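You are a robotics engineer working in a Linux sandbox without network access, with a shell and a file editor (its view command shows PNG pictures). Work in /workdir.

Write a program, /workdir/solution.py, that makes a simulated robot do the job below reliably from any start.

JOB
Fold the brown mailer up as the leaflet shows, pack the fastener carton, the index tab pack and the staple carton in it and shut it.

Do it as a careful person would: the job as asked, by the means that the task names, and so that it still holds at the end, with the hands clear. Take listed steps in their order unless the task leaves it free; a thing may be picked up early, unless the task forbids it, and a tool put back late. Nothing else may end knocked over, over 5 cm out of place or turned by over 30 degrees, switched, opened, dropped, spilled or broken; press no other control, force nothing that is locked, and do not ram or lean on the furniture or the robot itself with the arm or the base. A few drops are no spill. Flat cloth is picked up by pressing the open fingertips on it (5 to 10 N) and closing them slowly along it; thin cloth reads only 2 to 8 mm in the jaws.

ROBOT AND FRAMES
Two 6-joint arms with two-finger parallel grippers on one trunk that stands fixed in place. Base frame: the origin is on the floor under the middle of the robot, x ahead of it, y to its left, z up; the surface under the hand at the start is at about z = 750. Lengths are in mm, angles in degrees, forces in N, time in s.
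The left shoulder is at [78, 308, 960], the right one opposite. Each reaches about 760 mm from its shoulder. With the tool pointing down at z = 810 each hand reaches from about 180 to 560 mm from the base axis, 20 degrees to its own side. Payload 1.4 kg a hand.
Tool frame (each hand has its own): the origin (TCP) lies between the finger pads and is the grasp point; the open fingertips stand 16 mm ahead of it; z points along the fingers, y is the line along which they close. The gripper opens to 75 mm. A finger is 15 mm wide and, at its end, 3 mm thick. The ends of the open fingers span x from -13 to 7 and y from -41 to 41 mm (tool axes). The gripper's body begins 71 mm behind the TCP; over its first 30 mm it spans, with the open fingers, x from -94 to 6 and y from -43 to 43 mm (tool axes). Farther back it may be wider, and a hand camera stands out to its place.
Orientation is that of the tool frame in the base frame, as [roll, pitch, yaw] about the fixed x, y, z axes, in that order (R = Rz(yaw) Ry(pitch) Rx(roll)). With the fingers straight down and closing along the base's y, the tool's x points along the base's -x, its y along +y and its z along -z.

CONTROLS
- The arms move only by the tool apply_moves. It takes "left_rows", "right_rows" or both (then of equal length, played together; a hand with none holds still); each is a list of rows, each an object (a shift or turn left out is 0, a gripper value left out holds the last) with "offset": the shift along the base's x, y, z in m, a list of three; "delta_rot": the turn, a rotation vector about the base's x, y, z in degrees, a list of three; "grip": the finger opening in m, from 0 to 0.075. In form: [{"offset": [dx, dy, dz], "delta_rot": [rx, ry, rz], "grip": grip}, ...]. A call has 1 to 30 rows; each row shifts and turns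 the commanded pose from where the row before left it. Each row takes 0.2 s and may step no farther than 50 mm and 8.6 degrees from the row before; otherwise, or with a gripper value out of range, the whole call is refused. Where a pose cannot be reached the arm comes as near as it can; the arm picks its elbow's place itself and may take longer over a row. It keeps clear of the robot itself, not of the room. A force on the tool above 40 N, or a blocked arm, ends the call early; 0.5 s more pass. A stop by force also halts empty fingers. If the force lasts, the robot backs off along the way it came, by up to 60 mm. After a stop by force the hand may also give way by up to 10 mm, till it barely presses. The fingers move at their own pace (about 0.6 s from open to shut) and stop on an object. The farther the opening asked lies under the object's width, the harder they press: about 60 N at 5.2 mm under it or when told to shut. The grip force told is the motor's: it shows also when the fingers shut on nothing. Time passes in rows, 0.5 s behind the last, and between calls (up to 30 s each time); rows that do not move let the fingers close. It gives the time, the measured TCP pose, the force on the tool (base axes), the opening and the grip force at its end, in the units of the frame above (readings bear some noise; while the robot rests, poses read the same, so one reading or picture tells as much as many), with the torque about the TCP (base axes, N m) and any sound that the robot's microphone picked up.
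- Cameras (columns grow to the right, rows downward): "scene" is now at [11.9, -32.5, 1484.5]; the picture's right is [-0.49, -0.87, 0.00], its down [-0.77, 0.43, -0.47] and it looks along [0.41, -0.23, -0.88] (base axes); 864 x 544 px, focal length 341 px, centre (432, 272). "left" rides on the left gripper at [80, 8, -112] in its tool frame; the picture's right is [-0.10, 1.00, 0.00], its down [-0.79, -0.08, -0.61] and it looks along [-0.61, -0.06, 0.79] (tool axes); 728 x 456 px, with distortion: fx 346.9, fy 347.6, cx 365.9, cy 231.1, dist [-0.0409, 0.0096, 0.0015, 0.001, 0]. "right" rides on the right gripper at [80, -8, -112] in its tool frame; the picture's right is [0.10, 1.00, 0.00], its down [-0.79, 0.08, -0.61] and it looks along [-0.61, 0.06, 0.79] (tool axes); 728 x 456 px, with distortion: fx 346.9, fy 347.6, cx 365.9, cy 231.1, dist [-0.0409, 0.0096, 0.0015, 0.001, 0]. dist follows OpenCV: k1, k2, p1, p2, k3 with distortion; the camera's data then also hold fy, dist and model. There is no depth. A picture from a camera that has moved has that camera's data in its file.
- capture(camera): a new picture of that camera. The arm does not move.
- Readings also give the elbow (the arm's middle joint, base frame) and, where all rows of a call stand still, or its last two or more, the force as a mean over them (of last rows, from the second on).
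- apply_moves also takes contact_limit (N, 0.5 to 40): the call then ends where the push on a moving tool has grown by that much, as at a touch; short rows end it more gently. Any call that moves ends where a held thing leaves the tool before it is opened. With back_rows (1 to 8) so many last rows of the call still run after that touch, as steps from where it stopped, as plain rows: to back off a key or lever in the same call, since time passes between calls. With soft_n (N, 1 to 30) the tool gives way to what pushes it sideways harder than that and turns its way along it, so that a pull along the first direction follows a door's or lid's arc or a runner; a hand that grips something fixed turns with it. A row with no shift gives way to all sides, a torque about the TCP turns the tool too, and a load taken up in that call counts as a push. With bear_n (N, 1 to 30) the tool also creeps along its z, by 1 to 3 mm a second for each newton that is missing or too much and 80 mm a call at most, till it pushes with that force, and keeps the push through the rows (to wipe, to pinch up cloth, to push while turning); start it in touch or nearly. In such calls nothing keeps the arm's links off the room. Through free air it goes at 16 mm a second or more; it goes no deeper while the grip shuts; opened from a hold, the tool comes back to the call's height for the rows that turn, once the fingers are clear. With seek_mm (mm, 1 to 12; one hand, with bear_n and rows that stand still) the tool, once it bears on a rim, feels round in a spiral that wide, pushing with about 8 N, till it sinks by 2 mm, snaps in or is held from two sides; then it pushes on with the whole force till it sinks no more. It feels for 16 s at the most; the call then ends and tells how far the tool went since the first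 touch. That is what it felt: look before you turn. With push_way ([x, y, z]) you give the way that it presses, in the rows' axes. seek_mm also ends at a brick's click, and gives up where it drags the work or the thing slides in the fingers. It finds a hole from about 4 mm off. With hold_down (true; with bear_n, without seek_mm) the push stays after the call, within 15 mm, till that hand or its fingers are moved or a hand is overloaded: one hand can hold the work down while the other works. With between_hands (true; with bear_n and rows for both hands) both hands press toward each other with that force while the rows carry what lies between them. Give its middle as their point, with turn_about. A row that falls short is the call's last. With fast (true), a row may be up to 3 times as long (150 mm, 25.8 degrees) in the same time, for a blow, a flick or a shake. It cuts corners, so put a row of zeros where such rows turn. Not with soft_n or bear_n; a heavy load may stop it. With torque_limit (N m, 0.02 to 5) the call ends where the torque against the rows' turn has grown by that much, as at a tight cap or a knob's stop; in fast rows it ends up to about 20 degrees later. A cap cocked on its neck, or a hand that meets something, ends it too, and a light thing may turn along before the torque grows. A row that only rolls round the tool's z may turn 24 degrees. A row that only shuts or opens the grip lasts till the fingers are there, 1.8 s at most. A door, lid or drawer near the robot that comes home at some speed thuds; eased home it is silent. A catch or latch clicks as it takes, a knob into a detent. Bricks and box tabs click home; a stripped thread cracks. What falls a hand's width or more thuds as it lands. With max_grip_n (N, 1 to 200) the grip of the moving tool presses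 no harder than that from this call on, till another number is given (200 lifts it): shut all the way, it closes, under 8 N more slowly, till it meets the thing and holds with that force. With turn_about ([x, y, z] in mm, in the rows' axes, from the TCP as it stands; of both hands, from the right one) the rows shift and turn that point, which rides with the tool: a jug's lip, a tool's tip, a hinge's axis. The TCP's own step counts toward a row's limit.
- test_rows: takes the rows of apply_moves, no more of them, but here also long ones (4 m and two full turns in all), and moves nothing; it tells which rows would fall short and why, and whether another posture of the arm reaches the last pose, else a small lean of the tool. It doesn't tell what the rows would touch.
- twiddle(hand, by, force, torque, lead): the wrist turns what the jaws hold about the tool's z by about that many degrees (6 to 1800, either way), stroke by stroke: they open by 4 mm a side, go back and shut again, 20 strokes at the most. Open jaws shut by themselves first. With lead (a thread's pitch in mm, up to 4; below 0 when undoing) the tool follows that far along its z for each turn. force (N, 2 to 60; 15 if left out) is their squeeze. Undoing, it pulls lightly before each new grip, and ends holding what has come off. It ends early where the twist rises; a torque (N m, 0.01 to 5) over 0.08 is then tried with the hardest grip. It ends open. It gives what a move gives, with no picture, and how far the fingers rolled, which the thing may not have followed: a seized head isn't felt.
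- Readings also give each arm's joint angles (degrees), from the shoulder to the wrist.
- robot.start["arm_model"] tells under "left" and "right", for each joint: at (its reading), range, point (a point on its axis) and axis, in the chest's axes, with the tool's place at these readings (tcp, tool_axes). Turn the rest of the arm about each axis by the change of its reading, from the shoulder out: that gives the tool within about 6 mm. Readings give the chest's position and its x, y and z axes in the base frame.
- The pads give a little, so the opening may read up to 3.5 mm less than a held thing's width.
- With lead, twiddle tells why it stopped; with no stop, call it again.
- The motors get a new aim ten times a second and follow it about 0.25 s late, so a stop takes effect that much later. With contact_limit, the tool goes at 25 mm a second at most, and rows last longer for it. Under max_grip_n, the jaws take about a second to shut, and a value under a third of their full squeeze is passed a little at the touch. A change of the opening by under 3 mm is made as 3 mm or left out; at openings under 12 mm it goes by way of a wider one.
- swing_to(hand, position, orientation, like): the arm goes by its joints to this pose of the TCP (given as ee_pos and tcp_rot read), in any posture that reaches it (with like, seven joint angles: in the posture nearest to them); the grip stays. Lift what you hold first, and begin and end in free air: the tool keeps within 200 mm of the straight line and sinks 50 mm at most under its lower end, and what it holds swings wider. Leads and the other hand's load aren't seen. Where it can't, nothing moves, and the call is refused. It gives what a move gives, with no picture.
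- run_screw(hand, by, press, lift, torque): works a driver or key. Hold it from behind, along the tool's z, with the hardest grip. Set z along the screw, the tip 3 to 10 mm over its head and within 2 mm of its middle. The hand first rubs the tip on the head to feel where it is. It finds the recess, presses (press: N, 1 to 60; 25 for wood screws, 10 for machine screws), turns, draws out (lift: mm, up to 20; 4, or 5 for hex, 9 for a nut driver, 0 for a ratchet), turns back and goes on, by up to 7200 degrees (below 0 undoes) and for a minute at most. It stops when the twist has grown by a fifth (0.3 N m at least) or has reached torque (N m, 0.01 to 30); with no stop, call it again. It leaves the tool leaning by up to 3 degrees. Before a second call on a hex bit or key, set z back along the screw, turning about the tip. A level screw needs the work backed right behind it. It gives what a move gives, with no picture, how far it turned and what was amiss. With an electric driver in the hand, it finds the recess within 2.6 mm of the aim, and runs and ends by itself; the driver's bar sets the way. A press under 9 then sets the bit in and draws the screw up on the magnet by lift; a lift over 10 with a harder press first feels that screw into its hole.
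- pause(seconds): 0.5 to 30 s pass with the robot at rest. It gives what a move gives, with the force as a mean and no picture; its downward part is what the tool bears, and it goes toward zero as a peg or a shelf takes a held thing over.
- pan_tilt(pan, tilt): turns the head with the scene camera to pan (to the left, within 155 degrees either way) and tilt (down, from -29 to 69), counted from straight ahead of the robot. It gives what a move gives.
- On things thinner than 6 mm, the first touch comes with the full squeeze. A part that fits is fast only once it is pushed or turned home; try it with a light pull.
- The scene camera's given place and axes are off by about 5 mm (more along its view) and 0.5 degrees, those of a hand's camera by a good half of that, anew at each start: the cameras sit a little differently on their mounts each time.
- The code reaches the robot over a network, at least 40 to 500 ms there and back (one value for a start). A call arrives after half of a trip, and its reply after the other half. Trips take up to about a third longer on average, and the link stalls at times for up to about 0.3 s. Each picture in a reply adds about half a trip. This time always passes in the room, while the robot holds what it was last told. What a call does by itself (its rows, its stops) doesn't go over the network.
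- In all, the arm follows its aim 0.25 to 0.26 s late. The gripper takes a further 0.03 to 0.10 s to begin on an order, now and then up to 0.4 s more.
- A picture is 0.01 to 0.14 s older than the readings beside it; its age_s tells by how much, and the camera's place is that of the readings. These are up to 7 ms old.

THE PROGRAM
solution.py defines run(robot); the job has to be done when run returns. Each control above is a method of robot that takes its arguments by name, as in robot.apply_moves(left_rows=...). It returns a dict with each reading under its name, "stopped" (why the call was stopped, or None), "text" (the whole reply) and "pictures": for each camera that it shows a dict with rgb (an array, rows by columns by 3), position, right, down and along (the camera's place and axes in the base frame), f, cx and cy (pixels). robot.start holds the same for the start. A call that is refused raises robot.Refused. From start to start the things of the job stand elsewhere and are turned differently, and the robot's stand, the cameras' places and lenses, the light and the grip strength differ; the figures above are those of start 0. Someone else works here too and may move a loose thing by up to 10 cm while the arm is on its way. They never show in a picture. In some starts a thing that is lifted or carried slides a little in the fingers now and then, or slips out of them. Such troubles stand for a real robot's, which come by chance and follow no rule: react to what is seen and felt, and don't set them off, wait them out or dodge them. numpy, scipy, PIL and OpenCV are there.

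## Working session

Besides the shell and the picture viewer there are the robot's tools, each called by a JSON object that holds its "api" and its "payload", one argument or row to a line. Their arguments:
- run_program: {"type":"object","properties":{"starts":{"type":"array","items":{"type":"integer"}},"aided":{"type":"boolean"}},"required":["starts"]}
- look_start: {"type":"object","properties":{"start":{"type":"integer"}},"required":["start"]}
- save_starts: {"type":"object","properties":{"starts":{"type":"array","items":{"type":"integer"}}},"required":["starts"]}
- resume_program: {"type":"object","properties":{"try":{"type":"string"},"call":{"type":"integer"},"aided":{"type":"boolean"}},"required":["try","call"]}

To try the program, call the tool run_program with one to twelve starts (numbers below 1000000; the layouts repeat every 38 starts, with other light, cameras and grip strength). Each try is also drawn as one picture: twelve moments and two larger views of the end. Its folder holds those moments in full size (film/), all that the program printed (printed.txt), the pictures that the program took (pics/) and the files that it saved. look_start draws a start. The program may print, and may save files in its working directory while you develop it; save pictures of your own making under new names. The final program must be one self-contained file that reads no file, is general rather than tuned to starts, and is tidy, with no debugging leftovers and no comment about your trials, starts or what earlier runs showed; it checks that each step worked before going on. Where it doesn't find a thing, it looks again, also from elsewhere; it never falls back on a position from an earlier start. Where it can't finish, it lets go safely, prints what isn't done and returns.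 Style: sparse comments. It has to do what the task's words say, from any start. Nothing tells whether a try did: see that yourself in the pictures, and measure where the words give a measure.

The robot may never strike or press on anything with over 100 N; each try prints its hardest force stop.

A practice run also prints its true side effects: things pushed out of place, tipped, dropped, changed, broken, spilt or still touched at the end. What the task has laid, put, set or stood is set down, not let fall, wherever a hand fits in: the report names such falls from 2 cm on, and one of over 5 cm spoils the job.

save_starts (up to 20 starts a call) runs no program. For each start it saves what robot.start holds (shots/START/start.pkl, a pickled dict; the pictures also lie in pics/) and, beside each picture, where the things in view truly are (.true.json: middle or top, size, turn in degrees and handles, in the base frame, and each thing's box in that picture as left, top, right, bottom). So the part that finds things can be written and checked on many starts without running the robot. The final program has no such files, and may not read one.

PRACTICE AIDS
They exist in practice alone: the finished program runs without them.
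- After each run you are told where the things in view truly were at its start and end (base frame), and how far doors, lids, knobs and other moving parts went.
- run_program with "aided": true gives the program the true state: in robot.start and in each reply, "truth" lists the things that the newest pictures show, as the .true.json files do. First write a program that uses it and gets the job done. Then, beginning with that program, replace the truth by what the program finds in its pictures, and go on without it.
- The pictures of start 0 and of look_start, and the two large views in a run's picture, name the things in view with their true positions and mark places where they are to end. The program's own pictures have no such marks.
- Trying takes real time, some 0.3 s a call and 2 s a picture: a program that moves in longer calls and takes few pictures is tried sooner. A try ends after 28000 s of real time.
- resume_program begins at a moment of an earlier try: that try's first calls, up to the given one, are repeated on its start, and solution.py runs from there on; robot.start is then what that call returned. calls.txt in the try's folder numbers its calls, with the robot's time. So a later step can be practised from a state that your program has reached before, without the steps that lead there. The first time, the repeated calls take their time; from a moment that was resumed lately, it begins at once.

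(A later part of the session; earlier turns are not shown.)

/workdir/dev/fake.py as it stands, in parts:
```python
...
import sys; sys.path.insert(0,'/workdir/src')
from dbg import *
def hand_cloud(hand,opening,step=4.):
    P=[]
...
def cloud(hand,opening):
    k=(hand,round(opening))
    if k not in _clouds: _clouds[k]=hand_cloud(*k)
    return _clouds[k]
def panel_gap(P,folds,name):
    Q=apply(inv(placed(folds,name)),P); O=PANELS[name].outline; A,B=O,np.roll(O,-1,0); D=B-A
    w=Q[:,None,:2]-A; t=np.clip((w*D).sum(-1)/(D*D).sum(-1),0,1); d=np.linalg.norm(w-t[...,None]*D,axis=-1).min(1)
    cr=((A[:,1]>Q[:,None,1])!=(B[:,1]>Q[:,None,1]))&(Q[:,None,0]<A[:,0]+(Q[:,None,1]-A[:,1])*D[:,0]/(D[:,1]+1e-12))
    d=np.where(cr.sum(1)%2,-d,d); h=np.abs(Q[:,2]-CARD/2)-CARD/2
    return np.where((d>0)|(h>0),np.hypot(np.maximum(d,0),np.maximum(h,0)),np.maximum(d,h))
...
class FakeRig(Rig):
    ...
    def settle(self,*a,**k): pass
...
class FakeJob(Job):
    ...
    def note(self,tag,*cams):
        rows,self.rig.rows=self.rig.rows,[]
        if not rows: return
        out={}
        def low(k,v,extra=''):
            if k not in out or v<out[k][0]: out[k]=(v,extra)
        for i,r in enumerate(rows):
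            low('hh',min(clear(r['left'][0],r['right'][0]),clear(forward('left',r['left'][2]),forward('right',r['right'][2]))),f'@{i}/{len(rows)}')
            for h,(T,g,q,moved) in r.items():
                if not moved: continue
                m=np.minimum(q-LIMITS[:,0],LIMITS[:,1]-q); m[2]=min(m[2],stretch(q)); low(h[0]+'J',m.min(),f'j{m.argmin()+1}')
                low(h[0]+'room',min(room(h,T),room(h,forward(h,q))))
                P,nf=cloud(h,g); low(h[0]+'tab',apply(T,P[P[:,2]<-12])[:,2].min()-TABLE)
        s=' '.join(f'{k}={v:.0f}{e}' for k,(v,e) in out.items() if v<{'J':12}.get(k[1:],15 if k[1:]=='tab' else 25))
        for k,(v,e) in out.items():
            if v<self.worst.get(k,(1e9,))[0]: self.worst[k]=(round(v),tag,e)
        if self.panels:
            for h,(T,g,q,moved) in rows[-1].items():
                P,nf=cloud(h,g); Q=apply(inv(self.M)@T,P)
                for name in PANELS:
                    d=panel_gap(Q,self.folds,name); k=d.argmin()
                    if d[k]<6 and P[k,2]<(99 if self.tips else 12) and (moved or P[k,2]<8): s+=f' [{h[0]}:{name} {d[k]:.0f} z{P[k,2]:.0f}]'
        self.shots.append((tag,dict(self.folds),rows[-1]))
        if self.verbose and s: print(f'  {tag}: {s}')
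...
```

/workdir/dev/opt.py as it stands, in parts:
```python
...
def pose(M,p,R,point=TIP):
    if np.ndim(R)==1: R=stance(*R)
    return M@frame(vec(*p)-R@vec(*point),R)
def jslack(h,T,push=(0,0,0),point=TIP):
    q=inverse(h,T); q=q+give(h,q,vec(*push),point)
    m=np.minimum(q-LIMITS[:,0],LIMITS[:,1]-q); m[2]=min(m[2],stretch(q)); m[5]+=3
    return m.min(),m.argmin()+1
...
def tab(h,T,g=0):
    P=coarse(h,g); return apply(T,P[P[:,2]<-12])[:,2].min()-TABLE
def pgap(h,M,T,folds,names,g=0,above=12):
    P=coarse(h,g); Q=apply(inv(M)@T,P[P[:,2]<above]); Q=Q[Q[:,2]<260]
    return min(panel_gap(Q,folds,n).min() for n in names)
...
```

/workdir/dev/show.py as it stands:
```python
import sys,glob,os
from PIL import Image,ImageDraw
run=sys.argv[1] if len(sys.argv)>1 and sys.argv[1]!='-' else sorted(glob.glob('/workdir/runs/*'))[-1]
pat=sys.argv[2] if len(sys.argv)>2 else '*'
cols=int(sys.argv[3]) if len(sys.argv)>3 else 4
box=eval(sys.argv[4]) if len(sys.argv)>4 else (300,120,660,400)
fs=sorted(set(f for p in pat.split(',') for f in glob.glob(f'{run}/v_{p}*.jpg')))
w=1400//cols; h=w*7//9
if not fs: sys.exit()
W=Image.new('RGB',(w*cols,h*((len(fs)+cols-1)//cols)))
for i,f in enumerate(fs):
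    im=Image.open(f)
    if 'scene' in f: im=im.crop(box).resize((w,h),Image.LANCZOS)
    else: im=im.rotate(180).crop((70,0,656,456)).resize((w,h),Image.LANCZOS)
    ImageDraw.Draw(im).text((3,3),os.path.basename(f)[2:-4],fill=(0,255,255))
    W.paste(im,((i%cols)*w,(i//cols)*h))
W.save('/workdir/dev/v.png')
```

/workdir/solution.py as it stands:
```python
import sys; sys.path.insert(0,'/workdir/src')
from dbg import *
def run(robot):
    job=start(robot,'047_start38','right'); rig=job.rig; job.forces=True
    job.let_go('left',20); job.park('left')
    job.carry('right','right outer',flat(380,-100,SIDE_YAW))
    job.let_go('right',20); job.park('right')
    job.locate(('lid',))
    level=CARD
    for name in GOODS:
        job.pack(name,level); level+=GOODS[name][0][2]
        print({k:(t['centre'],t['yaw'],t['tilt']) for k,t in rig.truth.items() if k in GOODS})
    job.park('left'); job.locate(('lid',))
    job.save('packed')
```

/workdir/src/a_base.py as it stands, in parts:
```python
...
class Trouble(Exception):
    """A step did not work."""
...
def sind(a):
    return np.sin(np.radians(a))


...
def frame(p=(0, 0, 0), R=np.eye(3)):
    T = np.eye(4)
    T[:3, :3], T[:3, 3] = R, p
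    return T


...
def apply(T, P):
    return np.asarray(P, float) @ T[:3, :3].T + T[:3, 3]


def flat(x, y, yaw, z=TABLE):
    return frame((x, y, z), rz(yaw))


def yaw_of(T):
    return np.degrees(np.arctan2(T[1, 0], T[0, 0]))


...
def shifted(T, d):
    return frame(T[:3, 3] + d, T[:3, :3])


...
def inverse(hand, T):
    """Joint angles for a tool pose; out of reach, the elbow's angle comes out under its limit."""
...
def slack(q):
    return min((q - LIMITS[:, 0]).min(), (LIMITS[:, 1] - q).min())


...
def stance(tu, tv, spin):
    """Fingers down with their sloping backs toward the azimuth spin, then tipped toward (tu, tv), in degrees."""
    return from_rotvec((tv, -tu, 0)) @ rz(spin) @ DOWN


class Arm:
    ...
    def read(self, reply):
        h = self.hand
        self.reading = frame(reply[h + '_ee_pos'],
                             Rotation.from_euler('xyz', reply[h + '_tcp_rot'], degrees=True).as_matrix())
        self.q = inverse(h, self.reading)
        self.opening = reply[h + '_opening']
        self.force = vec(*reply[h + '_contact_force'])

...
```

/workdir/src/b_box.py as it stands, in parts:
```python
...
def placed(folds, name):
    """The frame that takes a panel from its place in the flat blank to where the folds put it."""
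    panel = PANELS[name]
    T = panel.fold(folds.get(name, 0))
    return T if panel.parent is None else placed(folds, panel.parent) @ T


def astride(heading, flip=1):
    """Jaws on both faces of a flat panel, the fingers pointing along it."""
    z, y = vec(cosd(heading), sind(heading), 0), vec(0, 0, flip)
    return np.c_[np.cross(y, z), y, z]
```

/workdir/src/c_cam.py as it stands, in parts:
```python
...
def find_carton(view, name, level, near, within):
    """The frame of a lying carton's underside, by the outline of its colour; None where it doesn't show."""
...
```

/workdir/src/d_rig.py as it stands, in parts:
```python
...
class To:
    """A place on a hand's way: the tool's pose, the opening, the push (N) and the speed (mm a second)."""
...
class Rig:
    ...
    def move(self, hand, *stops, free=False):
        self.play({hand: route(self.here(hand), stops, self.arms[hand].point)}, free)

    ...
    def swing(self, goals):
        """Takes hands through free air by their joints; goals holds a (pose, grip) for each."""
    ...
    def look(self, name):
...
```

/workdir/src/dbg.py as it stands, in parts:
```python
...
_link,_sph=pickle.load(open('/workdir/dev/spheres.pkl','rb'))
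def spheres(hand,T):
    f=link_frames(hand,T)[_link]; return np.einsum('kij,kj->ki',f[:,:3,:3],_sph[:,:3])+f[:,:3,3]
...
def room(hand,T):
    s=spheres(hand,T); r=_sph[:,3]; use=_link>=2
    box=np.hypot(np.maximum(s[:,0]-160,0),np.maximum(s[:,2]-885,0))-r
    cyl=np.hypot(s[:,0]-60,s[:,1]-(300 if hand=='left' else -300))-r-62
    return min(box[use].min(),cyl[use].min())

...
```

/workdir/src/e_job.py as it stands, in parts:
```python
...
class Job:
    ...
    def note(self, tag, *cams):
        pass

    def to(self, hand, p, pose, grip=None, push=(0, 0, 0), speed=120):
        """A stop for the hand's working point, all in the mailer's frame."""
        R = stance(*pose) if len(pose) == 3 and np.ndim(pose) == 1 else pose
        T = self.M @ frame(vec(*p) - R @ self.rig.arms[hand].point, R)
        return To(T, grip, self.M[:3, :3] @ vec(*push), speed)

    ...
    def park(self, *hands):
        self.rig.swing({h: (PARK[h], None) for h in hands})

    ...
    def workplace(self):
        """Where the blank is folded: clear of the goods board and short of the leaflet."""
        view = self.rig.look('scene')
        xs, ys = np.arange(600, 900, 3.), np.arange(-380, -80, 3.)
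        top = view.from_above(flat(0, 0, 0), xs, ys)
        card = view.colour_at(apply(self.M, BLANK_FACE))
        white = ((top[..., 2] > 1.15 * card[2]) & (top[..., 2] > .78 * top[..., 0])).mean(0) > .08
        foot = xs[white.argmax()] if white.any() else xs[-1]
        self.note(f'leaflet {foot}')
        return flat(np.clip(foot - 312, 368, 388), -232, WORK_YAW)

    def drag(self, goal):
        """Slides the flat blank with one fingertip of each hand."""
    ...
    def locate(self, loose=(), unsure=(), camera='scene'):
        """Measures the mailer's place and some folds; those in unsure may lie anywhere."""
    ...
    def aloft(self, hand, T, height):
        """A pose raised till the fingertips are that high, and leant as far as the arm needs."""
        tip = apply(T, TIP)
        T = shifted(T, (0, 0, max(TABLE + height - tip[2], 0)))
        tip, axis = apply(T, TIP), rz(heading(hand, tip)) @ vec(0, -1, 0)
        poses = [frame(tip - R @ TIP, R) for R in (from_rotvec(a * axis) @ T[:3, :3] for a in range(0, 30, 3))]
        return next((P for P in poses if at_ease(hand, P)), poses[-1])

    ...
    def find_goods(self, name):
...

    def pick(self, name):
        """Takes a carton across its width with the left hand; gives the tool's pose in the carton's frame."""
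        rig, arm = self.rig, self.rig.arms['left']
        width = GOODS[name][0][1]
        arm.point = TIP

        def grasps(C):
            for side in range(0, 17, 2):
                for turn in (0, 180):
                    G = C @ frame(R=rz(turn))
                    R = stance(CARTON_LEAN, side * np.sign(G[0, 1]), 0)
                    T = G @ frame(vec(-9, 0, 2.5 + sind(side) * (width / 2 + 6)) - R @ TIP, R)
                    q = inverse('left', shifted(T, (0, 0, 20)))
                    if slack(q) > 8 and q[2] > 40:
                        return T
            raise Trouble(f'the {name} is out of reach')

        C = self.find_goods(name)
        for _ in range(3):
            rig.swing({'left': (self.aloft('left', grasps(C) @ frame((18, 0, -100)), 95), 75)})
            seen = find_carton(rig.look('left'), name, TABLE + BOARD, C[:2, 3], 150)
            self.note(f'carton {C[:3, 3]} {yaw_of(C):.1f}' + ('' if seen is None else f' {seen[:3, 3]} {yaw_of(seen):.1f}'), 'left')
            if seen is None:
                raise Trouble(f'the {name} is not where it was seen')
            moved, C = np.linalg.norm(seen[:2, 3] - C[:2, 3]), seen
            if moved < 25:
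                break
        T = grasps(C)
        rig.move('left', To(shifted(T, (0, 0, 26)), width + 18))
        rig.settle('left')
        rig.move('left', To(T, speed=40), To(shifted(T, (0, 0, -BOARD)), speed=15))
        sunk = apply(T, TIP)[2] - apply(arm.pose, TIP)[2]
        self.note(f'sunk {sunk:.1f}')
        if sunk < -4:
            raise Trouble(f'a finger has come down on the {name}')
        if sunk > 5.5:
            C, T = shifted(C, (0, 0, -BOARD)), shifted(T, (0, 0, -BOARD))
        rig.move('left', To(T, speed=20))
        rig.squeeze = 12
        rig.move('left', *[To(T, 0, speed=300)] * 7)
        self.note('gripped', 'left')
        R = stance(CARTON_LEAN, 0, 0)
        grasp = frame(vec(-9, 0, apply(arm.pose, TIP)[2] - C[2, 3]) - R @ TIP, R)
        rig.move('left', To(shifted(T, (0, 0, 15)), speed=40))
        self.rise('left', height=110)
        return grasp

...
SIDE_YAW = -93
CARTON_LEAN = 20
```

```bash
cd /workdir; python - <<'E'
p='dev/fake.py'; s=open(p).read()
s=s.replace("""                P,nf=cloud(h,g); low(h[0]+'tab'""","""                if self.folds.get('back',0)>60:
                    S=apply(inv(self.M),spheres(h,T)); low(h[0]+'link',min((panel_gap(S,self.folds,n)-_sph[:,3])[_link<4].min() for n in ('flap','lid','left wing','right wing')))
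                P,nf=cloud(h,g); low(h[0]+'tab'""").replace("from dbg import *","from dbg import *\nfrom dbg import _sph,_link")
open(p,'w').write(s)
E
cat > dev/f8.py <<'E'
from opt import *
from dbg import _sph,_link
F={'front':91,'back':89,**{f'{a} {b}':90 for a in ('left','right') for b in ('front ear','back ear','outer','top','inner')}}
for X,Y,yaw in ((374,-99,-94),(380,-100,-105),(380,-110,-115),(380,-110,-125),(400,-110,-115)):
    M=flat(X,Y,yaw); s=''
    for tu,tv in ((20,0),(20,4),(20,8),(28,0),(14,0)):
        g=[]
        for z in (5,38,70,105):
            T=pose(M,(-9,-4,z),(tu,tv,0)); S=apply(inv(M),spheres('left',T)); d=np.min([panel_gap(S,F,n)-_sph[:,3] for n in ('flap','lid','left wing')],0); d[_link==4]=99
            g.append((round(d.min()),int(_link[d.argmin()]),round(jslack('left',T)[0]),round(pgap('left',M,T,F,['flap','lid','left wing','front','back','left top','right top'],54))))
        s+=f' |{tu},{tv}: link{min(g)[:2]} J{min(a[2] for a in g)} h{min(a[3] for a in g)}'
    print(X,Y,yaw,s)
E
cd dev; python f8.py
```

```text
374 -99 -94  |20,0: link(-18, 2) J19 h0 |20,4: link(-4, 2) J25 h-1 |20,8: link(11, 2) J31 h-1 |28,0: link(-19, 2) J32 h-1 |14,0: link(-17, 2) J9 h2
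380 -100 -105  |20,0: link(-21, 2) J13 h0 |20,4: link(-13, 2) J21 h-1 |20,8: link(1, 2) J28 h-1 |28,0: link(-22, 2) J23 h-1 |14,0: link(-21, 2) J6 h2
380 -110 -115  |20,0: link(-21, 2) J6 h0 |20,4: link(-18, 2) J14 h-1 |20,8: link(-5, 2) J23 h-1 |28,0: link(-22, 2) J13 h-1 |14,0: link(-21, 2) J1 h2
380 -110 -125  |20,0: link(-24, 2) J2 h0 |20,4: link(-18, 2) J11 h-1 |20,8: link(-8, 2) J20 h-1 |28,0: link(-25, 2) J6 h-1 |14,0: link(-24, 2) J-1 h2
400 -110 -115  |20,0: link(-22, 2) J0 h0 |20,4: link(-19, 2) J8 h-1 |20,8: link(-6, 2) J16 h-1 |28,0: link(-22, 2) J6 h-1 |14,0: link(-22, 2) J-16 h2
```

```bash
cd /workdir/dev; sed -i 's/^for X,Y,yaw in .*/for X,Y,yaw in ((374,-100,-85),(374,-105,-75),(374,-110,-65),(360,-110,-75)):/; s/((20,0),(20,4),(20,8),(28,0),(14,0))/((20,0),(20,4),(34,0),(34,4),(42,0))/; s/(-9,-4,z)/(-9,tv*.8-1,z)/; s/,54))))/,50))))/' f8.py; python f8.py; python - <<'E'
from opt import *
from dbg import _sph,_link
print(np.c_[_link,_sph][(_link>=2)&(_link<=3)].round())
E
```

```text
374 -100 -85  |20,0: link(-12, 2) J20 h5 |20,4: link(-1, 2) J24 h3 |34,0: link(-13, 2) J46 h5 |34,4: link(-2, 2) J50 h3 |42,0: link(-13, 2) J61 h5
374 -105 -75  |20,0: link(-2, 2) J20 h5 |20,4: link(10, 2) J23 h3 |34,0: link(-1, 2) J49 h5 |34,4: link(11, 2) J52 h3 |42,0: link(0, 2) J66 h5
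374 -110 -65  |20,0: link(10, 2) J20 h5 |20,4: link(21, 2) J21 h3 |34,0: link(11, 2) J51 h5 |34,4: link(22, 2) J52 h3 |42,0: link(11, 2) J68 h5
360 -110 -75  |20,0: link(0, 2) J22 h5 |20,4: link(11, 2) J25 h3 |34,0: link(1, 2) J52 h5 |34,4: link(13, 2) J55 h3 |42,0: link(2, 2) J68 h5
[[  2.   3.  -5.   0.  37.]
 [  2.  -0.  -4.  54.  35.]
 [  2. -29.  -8.  77.  19.]
 [  2. -26.   9.  74.  21.]
 [  2. -11. -15.  74.  22.]
 [  2.  -5.  18.  82.  14.]
 [  2.  17. -12.  78.  18.]
 [  2.  16.  16.  85.  12.]
 [  2. -29.  -1.  45.  30.]]
```

```bash
cd /workdir; python - <<'E'
p='src/e_job.py'; s=open(p).read()
a=s.index("    def pick(self"); b=s.index("\n\nWORK_YAW")
s=s[:a]+'''    def pick(self, name):
        """Takes a carton across its width with the left hand."""
        rig, arm = self.rig, self.rig.arms['left']
        width = GOODS[name][0][1]
        arm.point = TIP

        def grasp(C):
            for side in range(0, 17, 2):
                for turn in (0, 180):
                    G = C @ frame(R=rz(turn))
                    R = stance(CARTON_LEAN, side * np.sign(G[0, 1]), 0)
                    T = G @ frame(vec(-4, 0, 2.5 + sind(side) * (width / 2 + 9)) - R @ TIP, R)
                    q = inverse('left', shifted(T, (0, 0, 20)))
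                    if slack(q) > 8 and q[2] > 40:
                        return T
            raise Trouble(f'the {name} is out of reach')

        C = self.find_goods(name)
        for _ in range(3):
            rig.swing({'left': (self.aloft('left', grasp(C) @ frame((18, 0, -100)), 90), 75)})
            seen = find_carton(rig.look('left'), name, TABLE + BOARD, C[:2, 3], 150)
            self.note(f'carton {C[:3, 3]} {yaw_of(C):.1f}' + ('' if seen is None else f' {seen[:3, 3]} {yaw_of(seen):.1f}'), 'left')
            if seen is None:
                raise Trouble(f'the {name} is not where it was seen')
            moved, C = np.linalg.norm(seen[:2, 3] - C[:2, 3]), seen
            if moved < 25:
                break
        T = grasp(C)
        rig.move('left', To(shifted(T, (0, 0, 26)), width + 18))
        rig.settle('left')
        rig.move('left', To(T, speed=40), To(shifted(T, (0, 0, -BOARD - 2)), speed=18))
        sunk = apply(T, TIP)[2] - apply(arm.pose, TIP)[2]
        self.note(f'sunk {sunk:.1f}')
        if sunk < -5:
            raise Trouble(f'a finger has come down on the {name}')
        T = shifted(T, (0, 0, 2.5 - sunk))
        rig.move('left', To(T, speed=20))
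        rig.squeeze = 12
        rig.move('left', *[To(T, 0, speed=300)] * 7)
        self.note('gripped', 'left')
        rig.move('left', To(shifted(T, (0, 0, 15)), speed=40), To(self.aloft('left', T @ frame((0, 0, -60)), 110)))

    def pack(self, name, level):
        rig, arm = self.rig, self.rig.arms['left']
        width = GOODS[name][0][1]
        self.pick(name)
        self.locate()
        T = self.to('left', (-4, 2, level + 3), (CARTON_LEAN, 3, 0)).T
        above = shifted(T, (0, 0, 105 - level))
        rig.move('left', To(shifted(above, self.M[:3, :3] @ vec(-110, -25, 0)), speed=140), To(above, speed=90))
        rig.settle('left')
        self.note('over', 'left')
        rig.move('left', To(shifted(T, (0, 0, 12)), speed=70))
        rig.settle('left')
        rig.move('left', To(T, speed=20), To(T, push=(0, 0, -3), speed=20))
        self.note('down', 'scene')
        rig.move('left', To(T, speed=20), *[To(T, width + 8, speed=300)] * 4, To(shifted(T, (0, 0, 25)), speed=50))
        rig.squeeze = 200
        rig.move('left', To(above), To(shifted(above, self.M[:3, :3] @ vec(-70, -25, 15))))
        self.note('packed', 'left')
        self.park('left')
'''+s[b:].replace("CARTON_LEAN = 20","CARTON_LEAN = 32\nPACK_PLACE = flat(374, -130, -70)")
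open(p,'w').write(s)
p='dev/fake.py'; s=open(p).read()
s=s.replace("""                    S=apply(inv(self.M),spheres""","""                    Q=apply(inv(self.M)@T,cloud(h,g)[0][::5]); low(h[0]+'lid',min(panel_gap(Q,self.folds,n).min() for n in ('flap','lid','left wing','right wing')))
                    S=apply(inv(self.M),spheres""")
s=s.replace("15 if k[1:]=='tab' else 25","15 if k[1:] in ('tab','lid','link') else 25")
open(p,'w').write(s)
E
cat > dev/f1.py <<'E'
from fake import *
import e_job
F={'front':91,'back':89,**{f'{a} {b}':90 for a in ('left','right') for b in ('front ear','back ear','outer','top','inner')}}
for X,Y,C in ((374,-130,(621,193)),(374,-130,(290,140)),(384,-140,(340,295)),(364,-120,(610,90)),(374,-130,(560,290)),(374,-125,(390,90)),(374,-125,(340,90)),(374,-125,(440,90))):
    print('==',X,Y,C); j=FakeJob(X,-70,Y); j.folds=dict(F); j.panels=C[0]==621
    j.find_goods=lambda n: flat(*C,-87,758); e_job.find_carton=lambda *a: flat(*C,-87,758); j.rig.look=lambda c: None
    j.pack('fastener carton',2.7); j.note('end')
    T=[r for t,f,r in j.shots if t=='gripped'][0]['left'][0]; print(T[:3,2].round(2),inverse('left',T).round())
E
cd dev; python f1.py
```

```text
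== 374 -130 (621, 193)
  sunk 10.0: lJ=4j3
  gripped: lJ=7j3
  over: lJ=6j3 llid=1
  down: llink=15
  packed: llid=10 llink=15
  end: llid=-1
[ 0.2 -0.5 -0.8] [  5.  70.  43.  53.  60. -78.]
== 374 -130 (290, 140)
  down: llink=15
  packed: llid=10 llink=15
  end: llid=-1
[ 0.  -0.5 -0.8] [ 24.  15. 145.   4.  62. -59.]
== 384 -140 (340, 295)
  carton [340. 295. 758.] -87.0 [340. 295. 758.] -87.0: lJ=-1j6
  sunk 10.0: lJ=5j6
  over: lJ=11j6
  down: llink=15
  packed: llid=10 llink=15
  end: llid=-1
[ 0.  -0.5 -0.8] [-11.  24. 130.  31.  58. -99.]
== 364 -120 (610, 90)
  sunk 10.0: lJ=8j3
  gripped: lJ=10j3
  over: lJ=9j3 llid=-0
  down: llink=15
  packed: llid=10 llink=15
  end: llid=-1
[ 0.2 -0.5 -0.8] [ 17.  67.  49.  42.  64. -65.]
== 374 -130 (560, 290)
  over: llid=13
  down: llink=15
  packed: llid=10 llink=15
  end: llid=-1
[ 0.  -0.5 -0.8] [ -6.  64.  55.  63.  58. -93.]
== 374 -125 (390, 90)
  down: llink=14
  packed: llid=10 llink=14
  end: llid=-1
[ 0.  -0.5 -0.8] [ 25.  32. 116.  15.  62. -58.]
== 374 -125 (340, 90)
  down: llink=14
  packed: llid=10 llink=14
  end: llid=-1
[ 0.  -0.5 -0.8] [ 29.  25. 129.   8.  63. -54.]
== 374 -125 (440, 90)
  over: llid=8
  down: llink=14
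  packed: llid=10 llink=14
  end: llid=-1
[ 0.  -0.5 -0.8] [ 22.  40. 102.  23.  61. -61.]
```

```bash
cd /workdir; python - <<'E'
p='src/e_job.py'; s=open(p).read()
s=s.replace('''            for side in range(0, 17, 2):
                for turn in (0, 180):
                    G = C @ frame(R=rz(turn))
''','''            for side in range(0, 17, 2):
                for turn in (0, 180, 8, 188, 16, 196):
                    G = C @ frame(R=rz(turn))
''')
s=s.replace('''            rig.swing({'left': (self.aloft('left', grasp(C) @ frame((18, 0, -100)), 90), 75)})
''','''            T = grasp(C)
            T = frame(T[:3, 3], rz(max(-85 - inverse('left', T)[5], 0)) @ T[:3, :3])
            rig.swing({'left': (self.aloft('left', T @ frame((18, 0, -100)), 90), 75)})
''')
s=s.replace('''        rig.move('left', To(shifted(T, (0, 0, 15)), speed=40), To(self.aloft('left', T @ frame((0, 0, -60)), 110)))
''','''        rig.move('left', To(shifted(T, (0, 0, 15)), speed=40), To(self.aloft('left', shifted(T, (-15, max(150 - T[1, 3], 0), 0)), 45)))
''')
s=s.replace('''        rig.move('left', To(shifted(above, self.M[:3, :3] @ vec(-110, -25, 0)), speed=140), To(above, speed=90))
''','''        gate = [To(shifted(above, self.M[:3, :3] @ vec(*d))) for d in ((-290, -10, -30), (-190, -25, 0), (-90, -20, 0))]
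        rig.move('left', *gate, To(above, speed=90))
''')
s=s.replace('''        rig.move('left', To(above), To(shifted(above, self.M[:3, :3] @ vec(-70, -25, 15))))
        self.note('packed', 'left')
''','''        rig.move('left', To(above))
        self.note('packed', 'left')
        rig.move('left', *gate[::-1])
''')
open(p,'w').write(s)
E
cd dev; python f1.py | grep -v 'llink=1[45]$'
```

```text
== 374 -130 (621, 193)
  sunk 10.0: lJ=8j3
  gripped: lJ=10j3
  over: lJ=10j3
[ 0.2 -0.5 -0.8] [  6.  67.  50.  45.  63. -60.]
== 374 -130 (290, 140)
[ 0.  -0.5 -0.8] [ 24.  15. 145.   4.  62. -59.]
== 384 -140 (340, 295)
[ 0.  -0.5 -0.8] [-11.  24. 130.  31.  58. -99.]
== 364 -120 (610, 90)
  sunk 10.0: lJ=6j3
  gripped: lJ=8j3
  over: lJ=8j3 lroom=16
  end: lroom=16
[ 0.2 -0.5 -0.8] [ 17.  69.  47.  41.  67. -49.]
== 374 -130 (560, 290)
[ 0.  -0.5 -0.8] [ -6.  64.  55.  63.  58. -93.]
== 374 -125 (390, 90)
[ 0.  -0.5 -0.8] [ 25.  32. 116.  15.  62. -58.]
== 374 -125 (340, 90)
[ 0.  -0.5 -0.8] [ 29.  25. 129.   8.  63. -54.]
== 374 -125 (440, 90)
[ 0.  -0.5 -0.8] [ 22.  40. 102.  23.  61. -61.]
```

```bash
cd /workdir; sed -i "s/flat(380,-100,SIDE_YAW)/PACK_PLACE/; s/    job.park('left'); job.locate(('lid',))/    job.locate(('lid',))/" solution.py
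```

```text
(no output)
```

{"api": "resume_program", "payload": {
  "try": "047_start38",
  "call": 294,
  "aided": true
}}

```text
start 38: the program ran to its end; ended at 835 s after 93 calls; force stops 0; side effects: none; picture: runs/051_start38/film.png
truly, at the start (base frame, mm): brown mailer middle [455.0, -299.0, 751.0], turned -12.0 degrees; fastener carton middle [379.0, 147.0, 766.0], turned -94.0 degrees; brown mailer inside top [456.0, -295.0, 753.0], turned -12.0 degrees; index tab pack middle [464.0, 147.0, 766.0], turned -90.0 degrees; staple carton middle [549.0, 147.0, 766.0], turned -87.0 degrees; brown mailer left outer wall middle [330.0, -272.0, 751.0], turned to -0.0 degrees (shut 90.0, open 0.0); brown mailer left wall top middle [293.0, -264.0, 751.0], turned to -0.0 degrees (shut 90.0, open 0.0); brown mailer left back ear middle [362.0, -186.0, 751.0], turned to 0.0 degrees (shut 90.0, open 0.0); brown mailer left inner wall middle [257.0, -255.0, 751.0], turned to -0.0 degrees (shut 90.0, open 0.0); brown mailer left front ear middle [323.0, -363.0, 751.0], turned to -0.0 degrees (shut 90.0, open 0.0); brown mailer left lid wing middle [390.0, -98.0, 751.0], turned to 0.0 degrees (shut 90.0, open 0.0); brown mailer back wall middle [475.0, -209.0, 751.0], turned to -0.0 degrees (shut 90.0, open 0.0); brown mailer front wall middle [435.0, -389.0, 751.0], turned to 0.0 degrees (shut 90.0, open 0.0); brown mailer lid middle [495.0, -121.0, 751.0], turned to 0.0 degrees (shut 90.0, open 0.0); brown mailer right back ear middle [588.0, -236.0, 751.0], turned to 0.0 degrees (shut 90.0, open 0.0); brown mailer right outer wall middle [580.0, -327.0, 751.0], turned to -0.0 degrees (shut 90.0, open 0.0)
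truly, at the end (base frame, mm): brown mailer middle [380.0, -132.0, 751.0], turned -70.0 degrees; fastener carton middle [382.0, -135.0, 761.0], turned -70.0 degrees; index tab pack middle [384.0, -135.0, 778.0], turned -69.0 degrees; staple carton middle [382.0, -134.0, 794.0], turned -69.0 degrees; brown mailer right front ear middle [381.0, -227.0, 784.0], turned to 89.6 degrees (shut 90.0, open 0.0); brown mailer right wall top middle [411.0, -216.0, 821.0], turned to 89.0 degrees (shut 90.0, open 0.0); brown mailer right outer wall middle [412.0, -219.0, 786.0], turned to 89.6 degrees (shut 90.0, open 0.0); brown mailer right inner wall middle [410.0, -213.0, 787.0], turned to 90.4 degrees (shut 90.0, open 0.0); brown mailer right lid wing middle [473.0, -212.0, 876.0], turned to 0.0 degrees (shut 90.0, open 0.0); brown mailer right back ear middle [441.0, -205.0, 785.0], turned to 89.6 degrees (shut 90.0, open 0.0); brown mailer front wall middle [326.0, -151.0, 786.0], turned to 90.6 degrees (shut 90.0, open 0.0); brown mailer tuck flap middle [438.0, -111.0, 963.0], turned to 0.2 degrees (shut 90.0, open 0.0); brown mailer lid middle [436.0, -111.0, 876.0], turned to -0.8 degrees (shut 90.0, open 0.0); cleaning drawer middle [413.0, -650.0, 637.0], slid to 0.0 (shut 0.0, open 270.0); brown mailer back wall middle [435.0, -112.0, 786.0], turned to 89.4 degrees (shut 90.0, open 0.0); goods board middle [464.0, 147.0, 754.0], turned -90.0 degrees
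truly, parts that move: brown mailer left outer wall turns from 90 (shut) to 0 (open) degrees: -0 at the start, -0 to 89.7 on the way, 89.6 at the end; brown mailer left wall top turns from 90 (shut) to 0 (open) degrees: -0 at the start, -0 to 90.4 on the way, 89.1 at the end; brown mailer left back ear turns from 90 (shut) to 0 (open) degrees: 0 at the start, 0 to 89.5 on the way, 89.5 at the end; brown mailer left inner wall turns from 90 (shut) to 0 (open) degrees: -0 at the start, -0 to 90.3 on the way, 90.3 at the end; brown mailer left front ear turns from 90 (shut) to 0 (open) degrees: -0 at the start, -0 to 89.5 on the way, 89.5 at the end; brown mailer left lid wing turns from 90 (shut) to 0 (open) degrees: 0 at the start, 0 to 0.1 on the way, 0.1 at the end; brown mailer back wall turns from 90 (shut) to 0 (open) degrees: -0 at the start, -0 to 89.4 on the way, 89.4 at the end; brown mailer front wall turns from 90 (shut) to 0 (open) degrees: 0 at the start, 0 to 90.7 on the way, 90.6 at the end
```

```bash
cd /workdir; dev/o2; python dev/show.py - '*gripped*left,*packed*left' 3
```

```text
#302 676s located [ 370.9 -134.9] -71.3 lid=-0.0(2/2) [386 521]: M=380,-132,751 -70 t0  
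#307 684s carton [375.4 141.3 758. ] 85.1 [367.7 144.2 758. ] 85.3: M=380,-132,751 -70 t0  
#312 693s sunk 4.5: M=380,-132,751 -70 t0   L[-269.3   87.8    6. ]o60 F[-2.7  1.1  7.4]
#315 697s gripped: M=380,-132,751 -70 t0   L[-268.9   88.8    9.5]o41 F[-0.1 -0.2  0.7]
#317 700s located [ 370.8 -134.9] -71.3  [378 521]: M=380,-132,751 -70 t0   L[-275.5   73.7   43.4]o41 F[ 1.4  3.9 -2.4]
#319 705s over: M=380,-132,751 -70 t0   L[ -4.2   2.3 108. ]o41 F[-6.3 -2.7 -0.8]
#324 712s down: M=380,-132,751 -70 t0   L[-2.9 -0.   8.7]o41 F[-1.6 -0.5  7.2]
#327 717s packed: M=380,-132,751 -70 t0   L[  0.9   2.4 106.8]o50 F[-0.2  1.3 -1.6]
{'fastener carton': ([382.0, -134.0, 761.0], -70.0, 0)}
#334 735s carton [460.3 140.  758. ] 87.4 [453.7 142.8 758. ] 88.1: M=380,-132,751 -70 t0  
#339 743s sunk 4.8: M=380,-132,751 -70 t0   L[-239.6  169.4    5.7]o63 F[-0.7  0.1  4.1]
#342 748s gripped: M=380,-132,751 -70 t0   L[-239.6  169.5   10.8]o44 F[0.4 1.  0.1]
#344 751s located [ 370.6 -135.2] -70.9  [378 521]: M=380,-132,751 -70 t0   L[-245.   152.2   42.2]o44 F[ 1.6  3.5 -1.9]
#348 760s over: M=380,-132,751 -70 t0   L[ -4.1   1.6 108.6]o44 F[-5.4 -1.6 -1.2]
#354 768s down: M=380,-132,751 -70 t0   L[-2.5  1.1 23.1]o44 F[-0.2  0.5  6.7]
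#357 773s packed: M=380,-132,751 -70 t0   L[  3.7   4.2 115.9]o53 F[-0.1  0.3 -1.9]
{'fastener carton': ([382.0, -135.0, 761.0], -70.0, 0), 'index tab pack': ([384.0, -135.0, 778.0], -69.0, 0)}
#364 790s carton [544.4 137.6 758. ] 87.2 [539.7 142.6 758. ] 91.9: M=380,-132,751 -70 t0  
#369 799s sunk 4.5: M=380,-132,751 -70 t0   L[-208.2  254.8    6. ]o56 F[0.8 0.1 3.9]
#372 804s gripped: M=380,-132,751 -70 t0   L[-211.3  251.     9.1]o37 F[ 0.7 -0.   0. ]
#374 806s located [ 370.6 -135. ] -71.2  [390 522]: M=380,-132,751 -70 t0   L[-216.9  234.7   46.1]o37 F[ 2.4  5.3 -1.4]
#376 813s over: M=380,-132,751 -70 t0   L[ -4.3   1.2 107.2]o37 F[-4.9 -1.9 -1.4]
#381 820s down: M=380,-132,751 -70 t0   L[-5.1  0.4 36.6]o37 F[ 1.  -0.5  5.9]
#384 825s packed: M=380,-132,751 -70 t0   L[  4.3   5.  119.8]o46 F[-0.9 -1.2 -1.2]
{'fastener carton': ([382.0, -135.0, 761.0], -70.0, 0), 'index tab pack': ([384.0, -135.0, 778.0], -69.0, 0), 'staple carton': ([382.0, -134.0, 794.0], -69.0, 0)}
#387 834s located [ 370.9 -135. ] -71.3 lid=0.1(2/2) [358 522]: M=380,-132,751 -70 t0  
== checkpoint packed at call 387
```

```bash
cd /workdir
cat > dev/f9.py <<'E'
from opt import *
F={'front':91,'back':89,**{f'{a} {b}':90 for a in ('left','right') for b in ('front ear','back ear','outer','top','inner')}}
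MID=vec(2,0,16)
def flap(M,h,a,th,sig,flip,e):
    s=-1 if h=='left' else 1
    R=astride(90+s*(90-sig),flip)
    return M@placed({**F,'lid':a,'flap':th},'flap')@frame(vec(s*68,237.8+e,1.35)-R@MID,R)
for h,s in (('left',-1),('right',1)):
  for X,Y in ((380,-115),(420,-115)):
    for yaw in ((-60,-75,-90) if s<0 else (-90,-105,-120,-135)):
        M=flat(X,Y,yaw); o=''
        for lean in (55,):
            Ts=[pose(M,(s*u,v,124),(-s*lean,0,90+s*90)) for u,v in ((150,105),(130,100),(85,50),(46,55))]
            o+=f' sq{lean}: J{min(jslack(h,T)[0] for T in Ts):.0f} r{min(room(h,T) for T in Ts):.0f}'
        T=pose(M,(s*89,-36,45),(0,42,90)); o+=f' hold J{jslack(h,T)[0]:.0f} r{room(h,T):.0f}'
        for flip,sig,e in ((1,10,20),(-1,10,20),(1,20,44),(-1,20,44)):
            Ts=[flap(M,h,a,th,sig,flip,e) for a,th in ((0,0),(0,40),(0,80),(0,110),(30,110),(62,110))]
            J=[jslack(h,T) for T in Ts]; k=int(np.argmin([j[0] for j in J]))
            o+=f' |{"tip" if (inv(M)@Ts[0])[2,0]<0 else "hinge"} s{sig}: J{J[k][0]:.0f}j{J[k][1]}@{k} r{min(room(h,T) for T in Ts):.0f} t{min(tab(h,T) for T in Ts):.0f}'
        print(h[0],X,yaw,o)
E
cd dev; python f9.py
```

```text
l 380 -60  sq55: J40 r132 hold J22 r-5 |hinge s10: J-53j6@0 r56 t21 |tip s10: J-51j6@5 r13 t18 |hinge s20: J-50j6@0 r53 t22 |tip s20: J-53j6@5 r23 t9
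l 380 -75  sq55: J46 r168 hold J46 r-5 |hinge s10: J-48j6@0 r81 t21 |tip s10: J-57j6@5 r66 t18 |hinge s20: J-45j6@1 r79 t22 |tip s20: J-54j6@5 r61 t9
l 380 -90  sq55: J37 r205 hold J53 r16 |hinge s10: J-44j6@1 r113 t21 |tip s10: J-51j6@5 r103 t18 |hinge s20: J-48j6@1 r112 t22 |tip s20: J-56j6@4 r102 t9
l 420 -60  sq55: J49 r172 hold J28 r28 |hinge s10: J-53j6@0 r92 t21 |tip s10: J-52j6@5 r51 t18 |hinge s20: J-48j6@0 r93 t22 |tip s20: J-55j6@5 r60 t9
l 420 -75  sq55: J45 r208 hold J48 r35 |hinge s10: J-46j6@0 r121 t21 |tip s10: J-58j6@5 r106 t18 |hinge s20: J-47j6@1 r119 t22 |tip s20: J-51j6@5 r101 t9
l 420 -90  sq55: J28 r245 hold J55 r56 |hinge s10: J-47j6@1 r153 t21 |tip s10: J-48j6@5 r143 t18 |hinge s20: J-43j6@1 r152 t22 |tip s20: J-52j6@3 r142 t9
r 380 -90  sq55: J9 r205 hold J19 r16 |tip s10: J-81j4@0 r103 t18 |hinge s10: J-77j4@0 r113 t21 |tip s20: J-91j4@0 r102 t9 |hinge s20: J-91j4@0 r112 t22
r 380 -105  sq55: J29 r168 hold J22 r-5 |tip s10: J-78j4@0 r66 t18 |hinge s10: J-85j4@1 r81 t21 |tip s20: J-82j4@0 r61 t9 |hinge s20: J-83j4@1 r79 t22
r 380 -120  sq55: J34 r132 hold J31 r-5 |tip s10: J-57j4@1 r17 t18 |hinge s10: J-59j4@0 r52 t21 |tip s20: J-90j4@1 r21 t9 |hinge s20: J-82j4@1 r53 t22
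r 380 -135  sq55: J21 r65 hold J24 r-3 |tip s10: J-77j4@5 r-24 t18 |hinge s10: J-65j4@0 r19 t21 |tip s20: J-74j4@1 r-23 t9 |hinge s20: J-75j4@0 r14 t22
r 420 -90  sq55: J1 r245 hold J27 r56 |tip s10: J-92j4@0 r143 t18 |hinge s10: J-91j4@1 r153 t21 |tip s20: J-80j4@0 r142 t9 |hinge s20: J-86j4@1 r152 t22
r 420 -105  sq55: J31 r208 hold J29 r35 |tip s10: J-85j4@1 r106 t18 |hinge s10: J-85j4@1 r121 t21 |tip s20: J-80j4@1 r101 t9 |hinge s20: J-90j4@1 r119 t22
r 420 -120  sq55: J35 r172 hold J36 r28 |tip s10: J-47j6@5 r56 t18 |hinge s10: J-53j6@1 r89 t21 |tip s20: J-81j4@1 r61 t9 |hinge s20: J-90j4@2 r93 t22
r 420 -135  sq55: J29 r105 hold J32 r37 |tip s10: J-56j6@5 r1 t18 |hinge s10: J-51j4@0 r50 t21 |tip s20: J-59j4@1 r16 t9 |hinge s20: J-63j4@0 r54 t22
```

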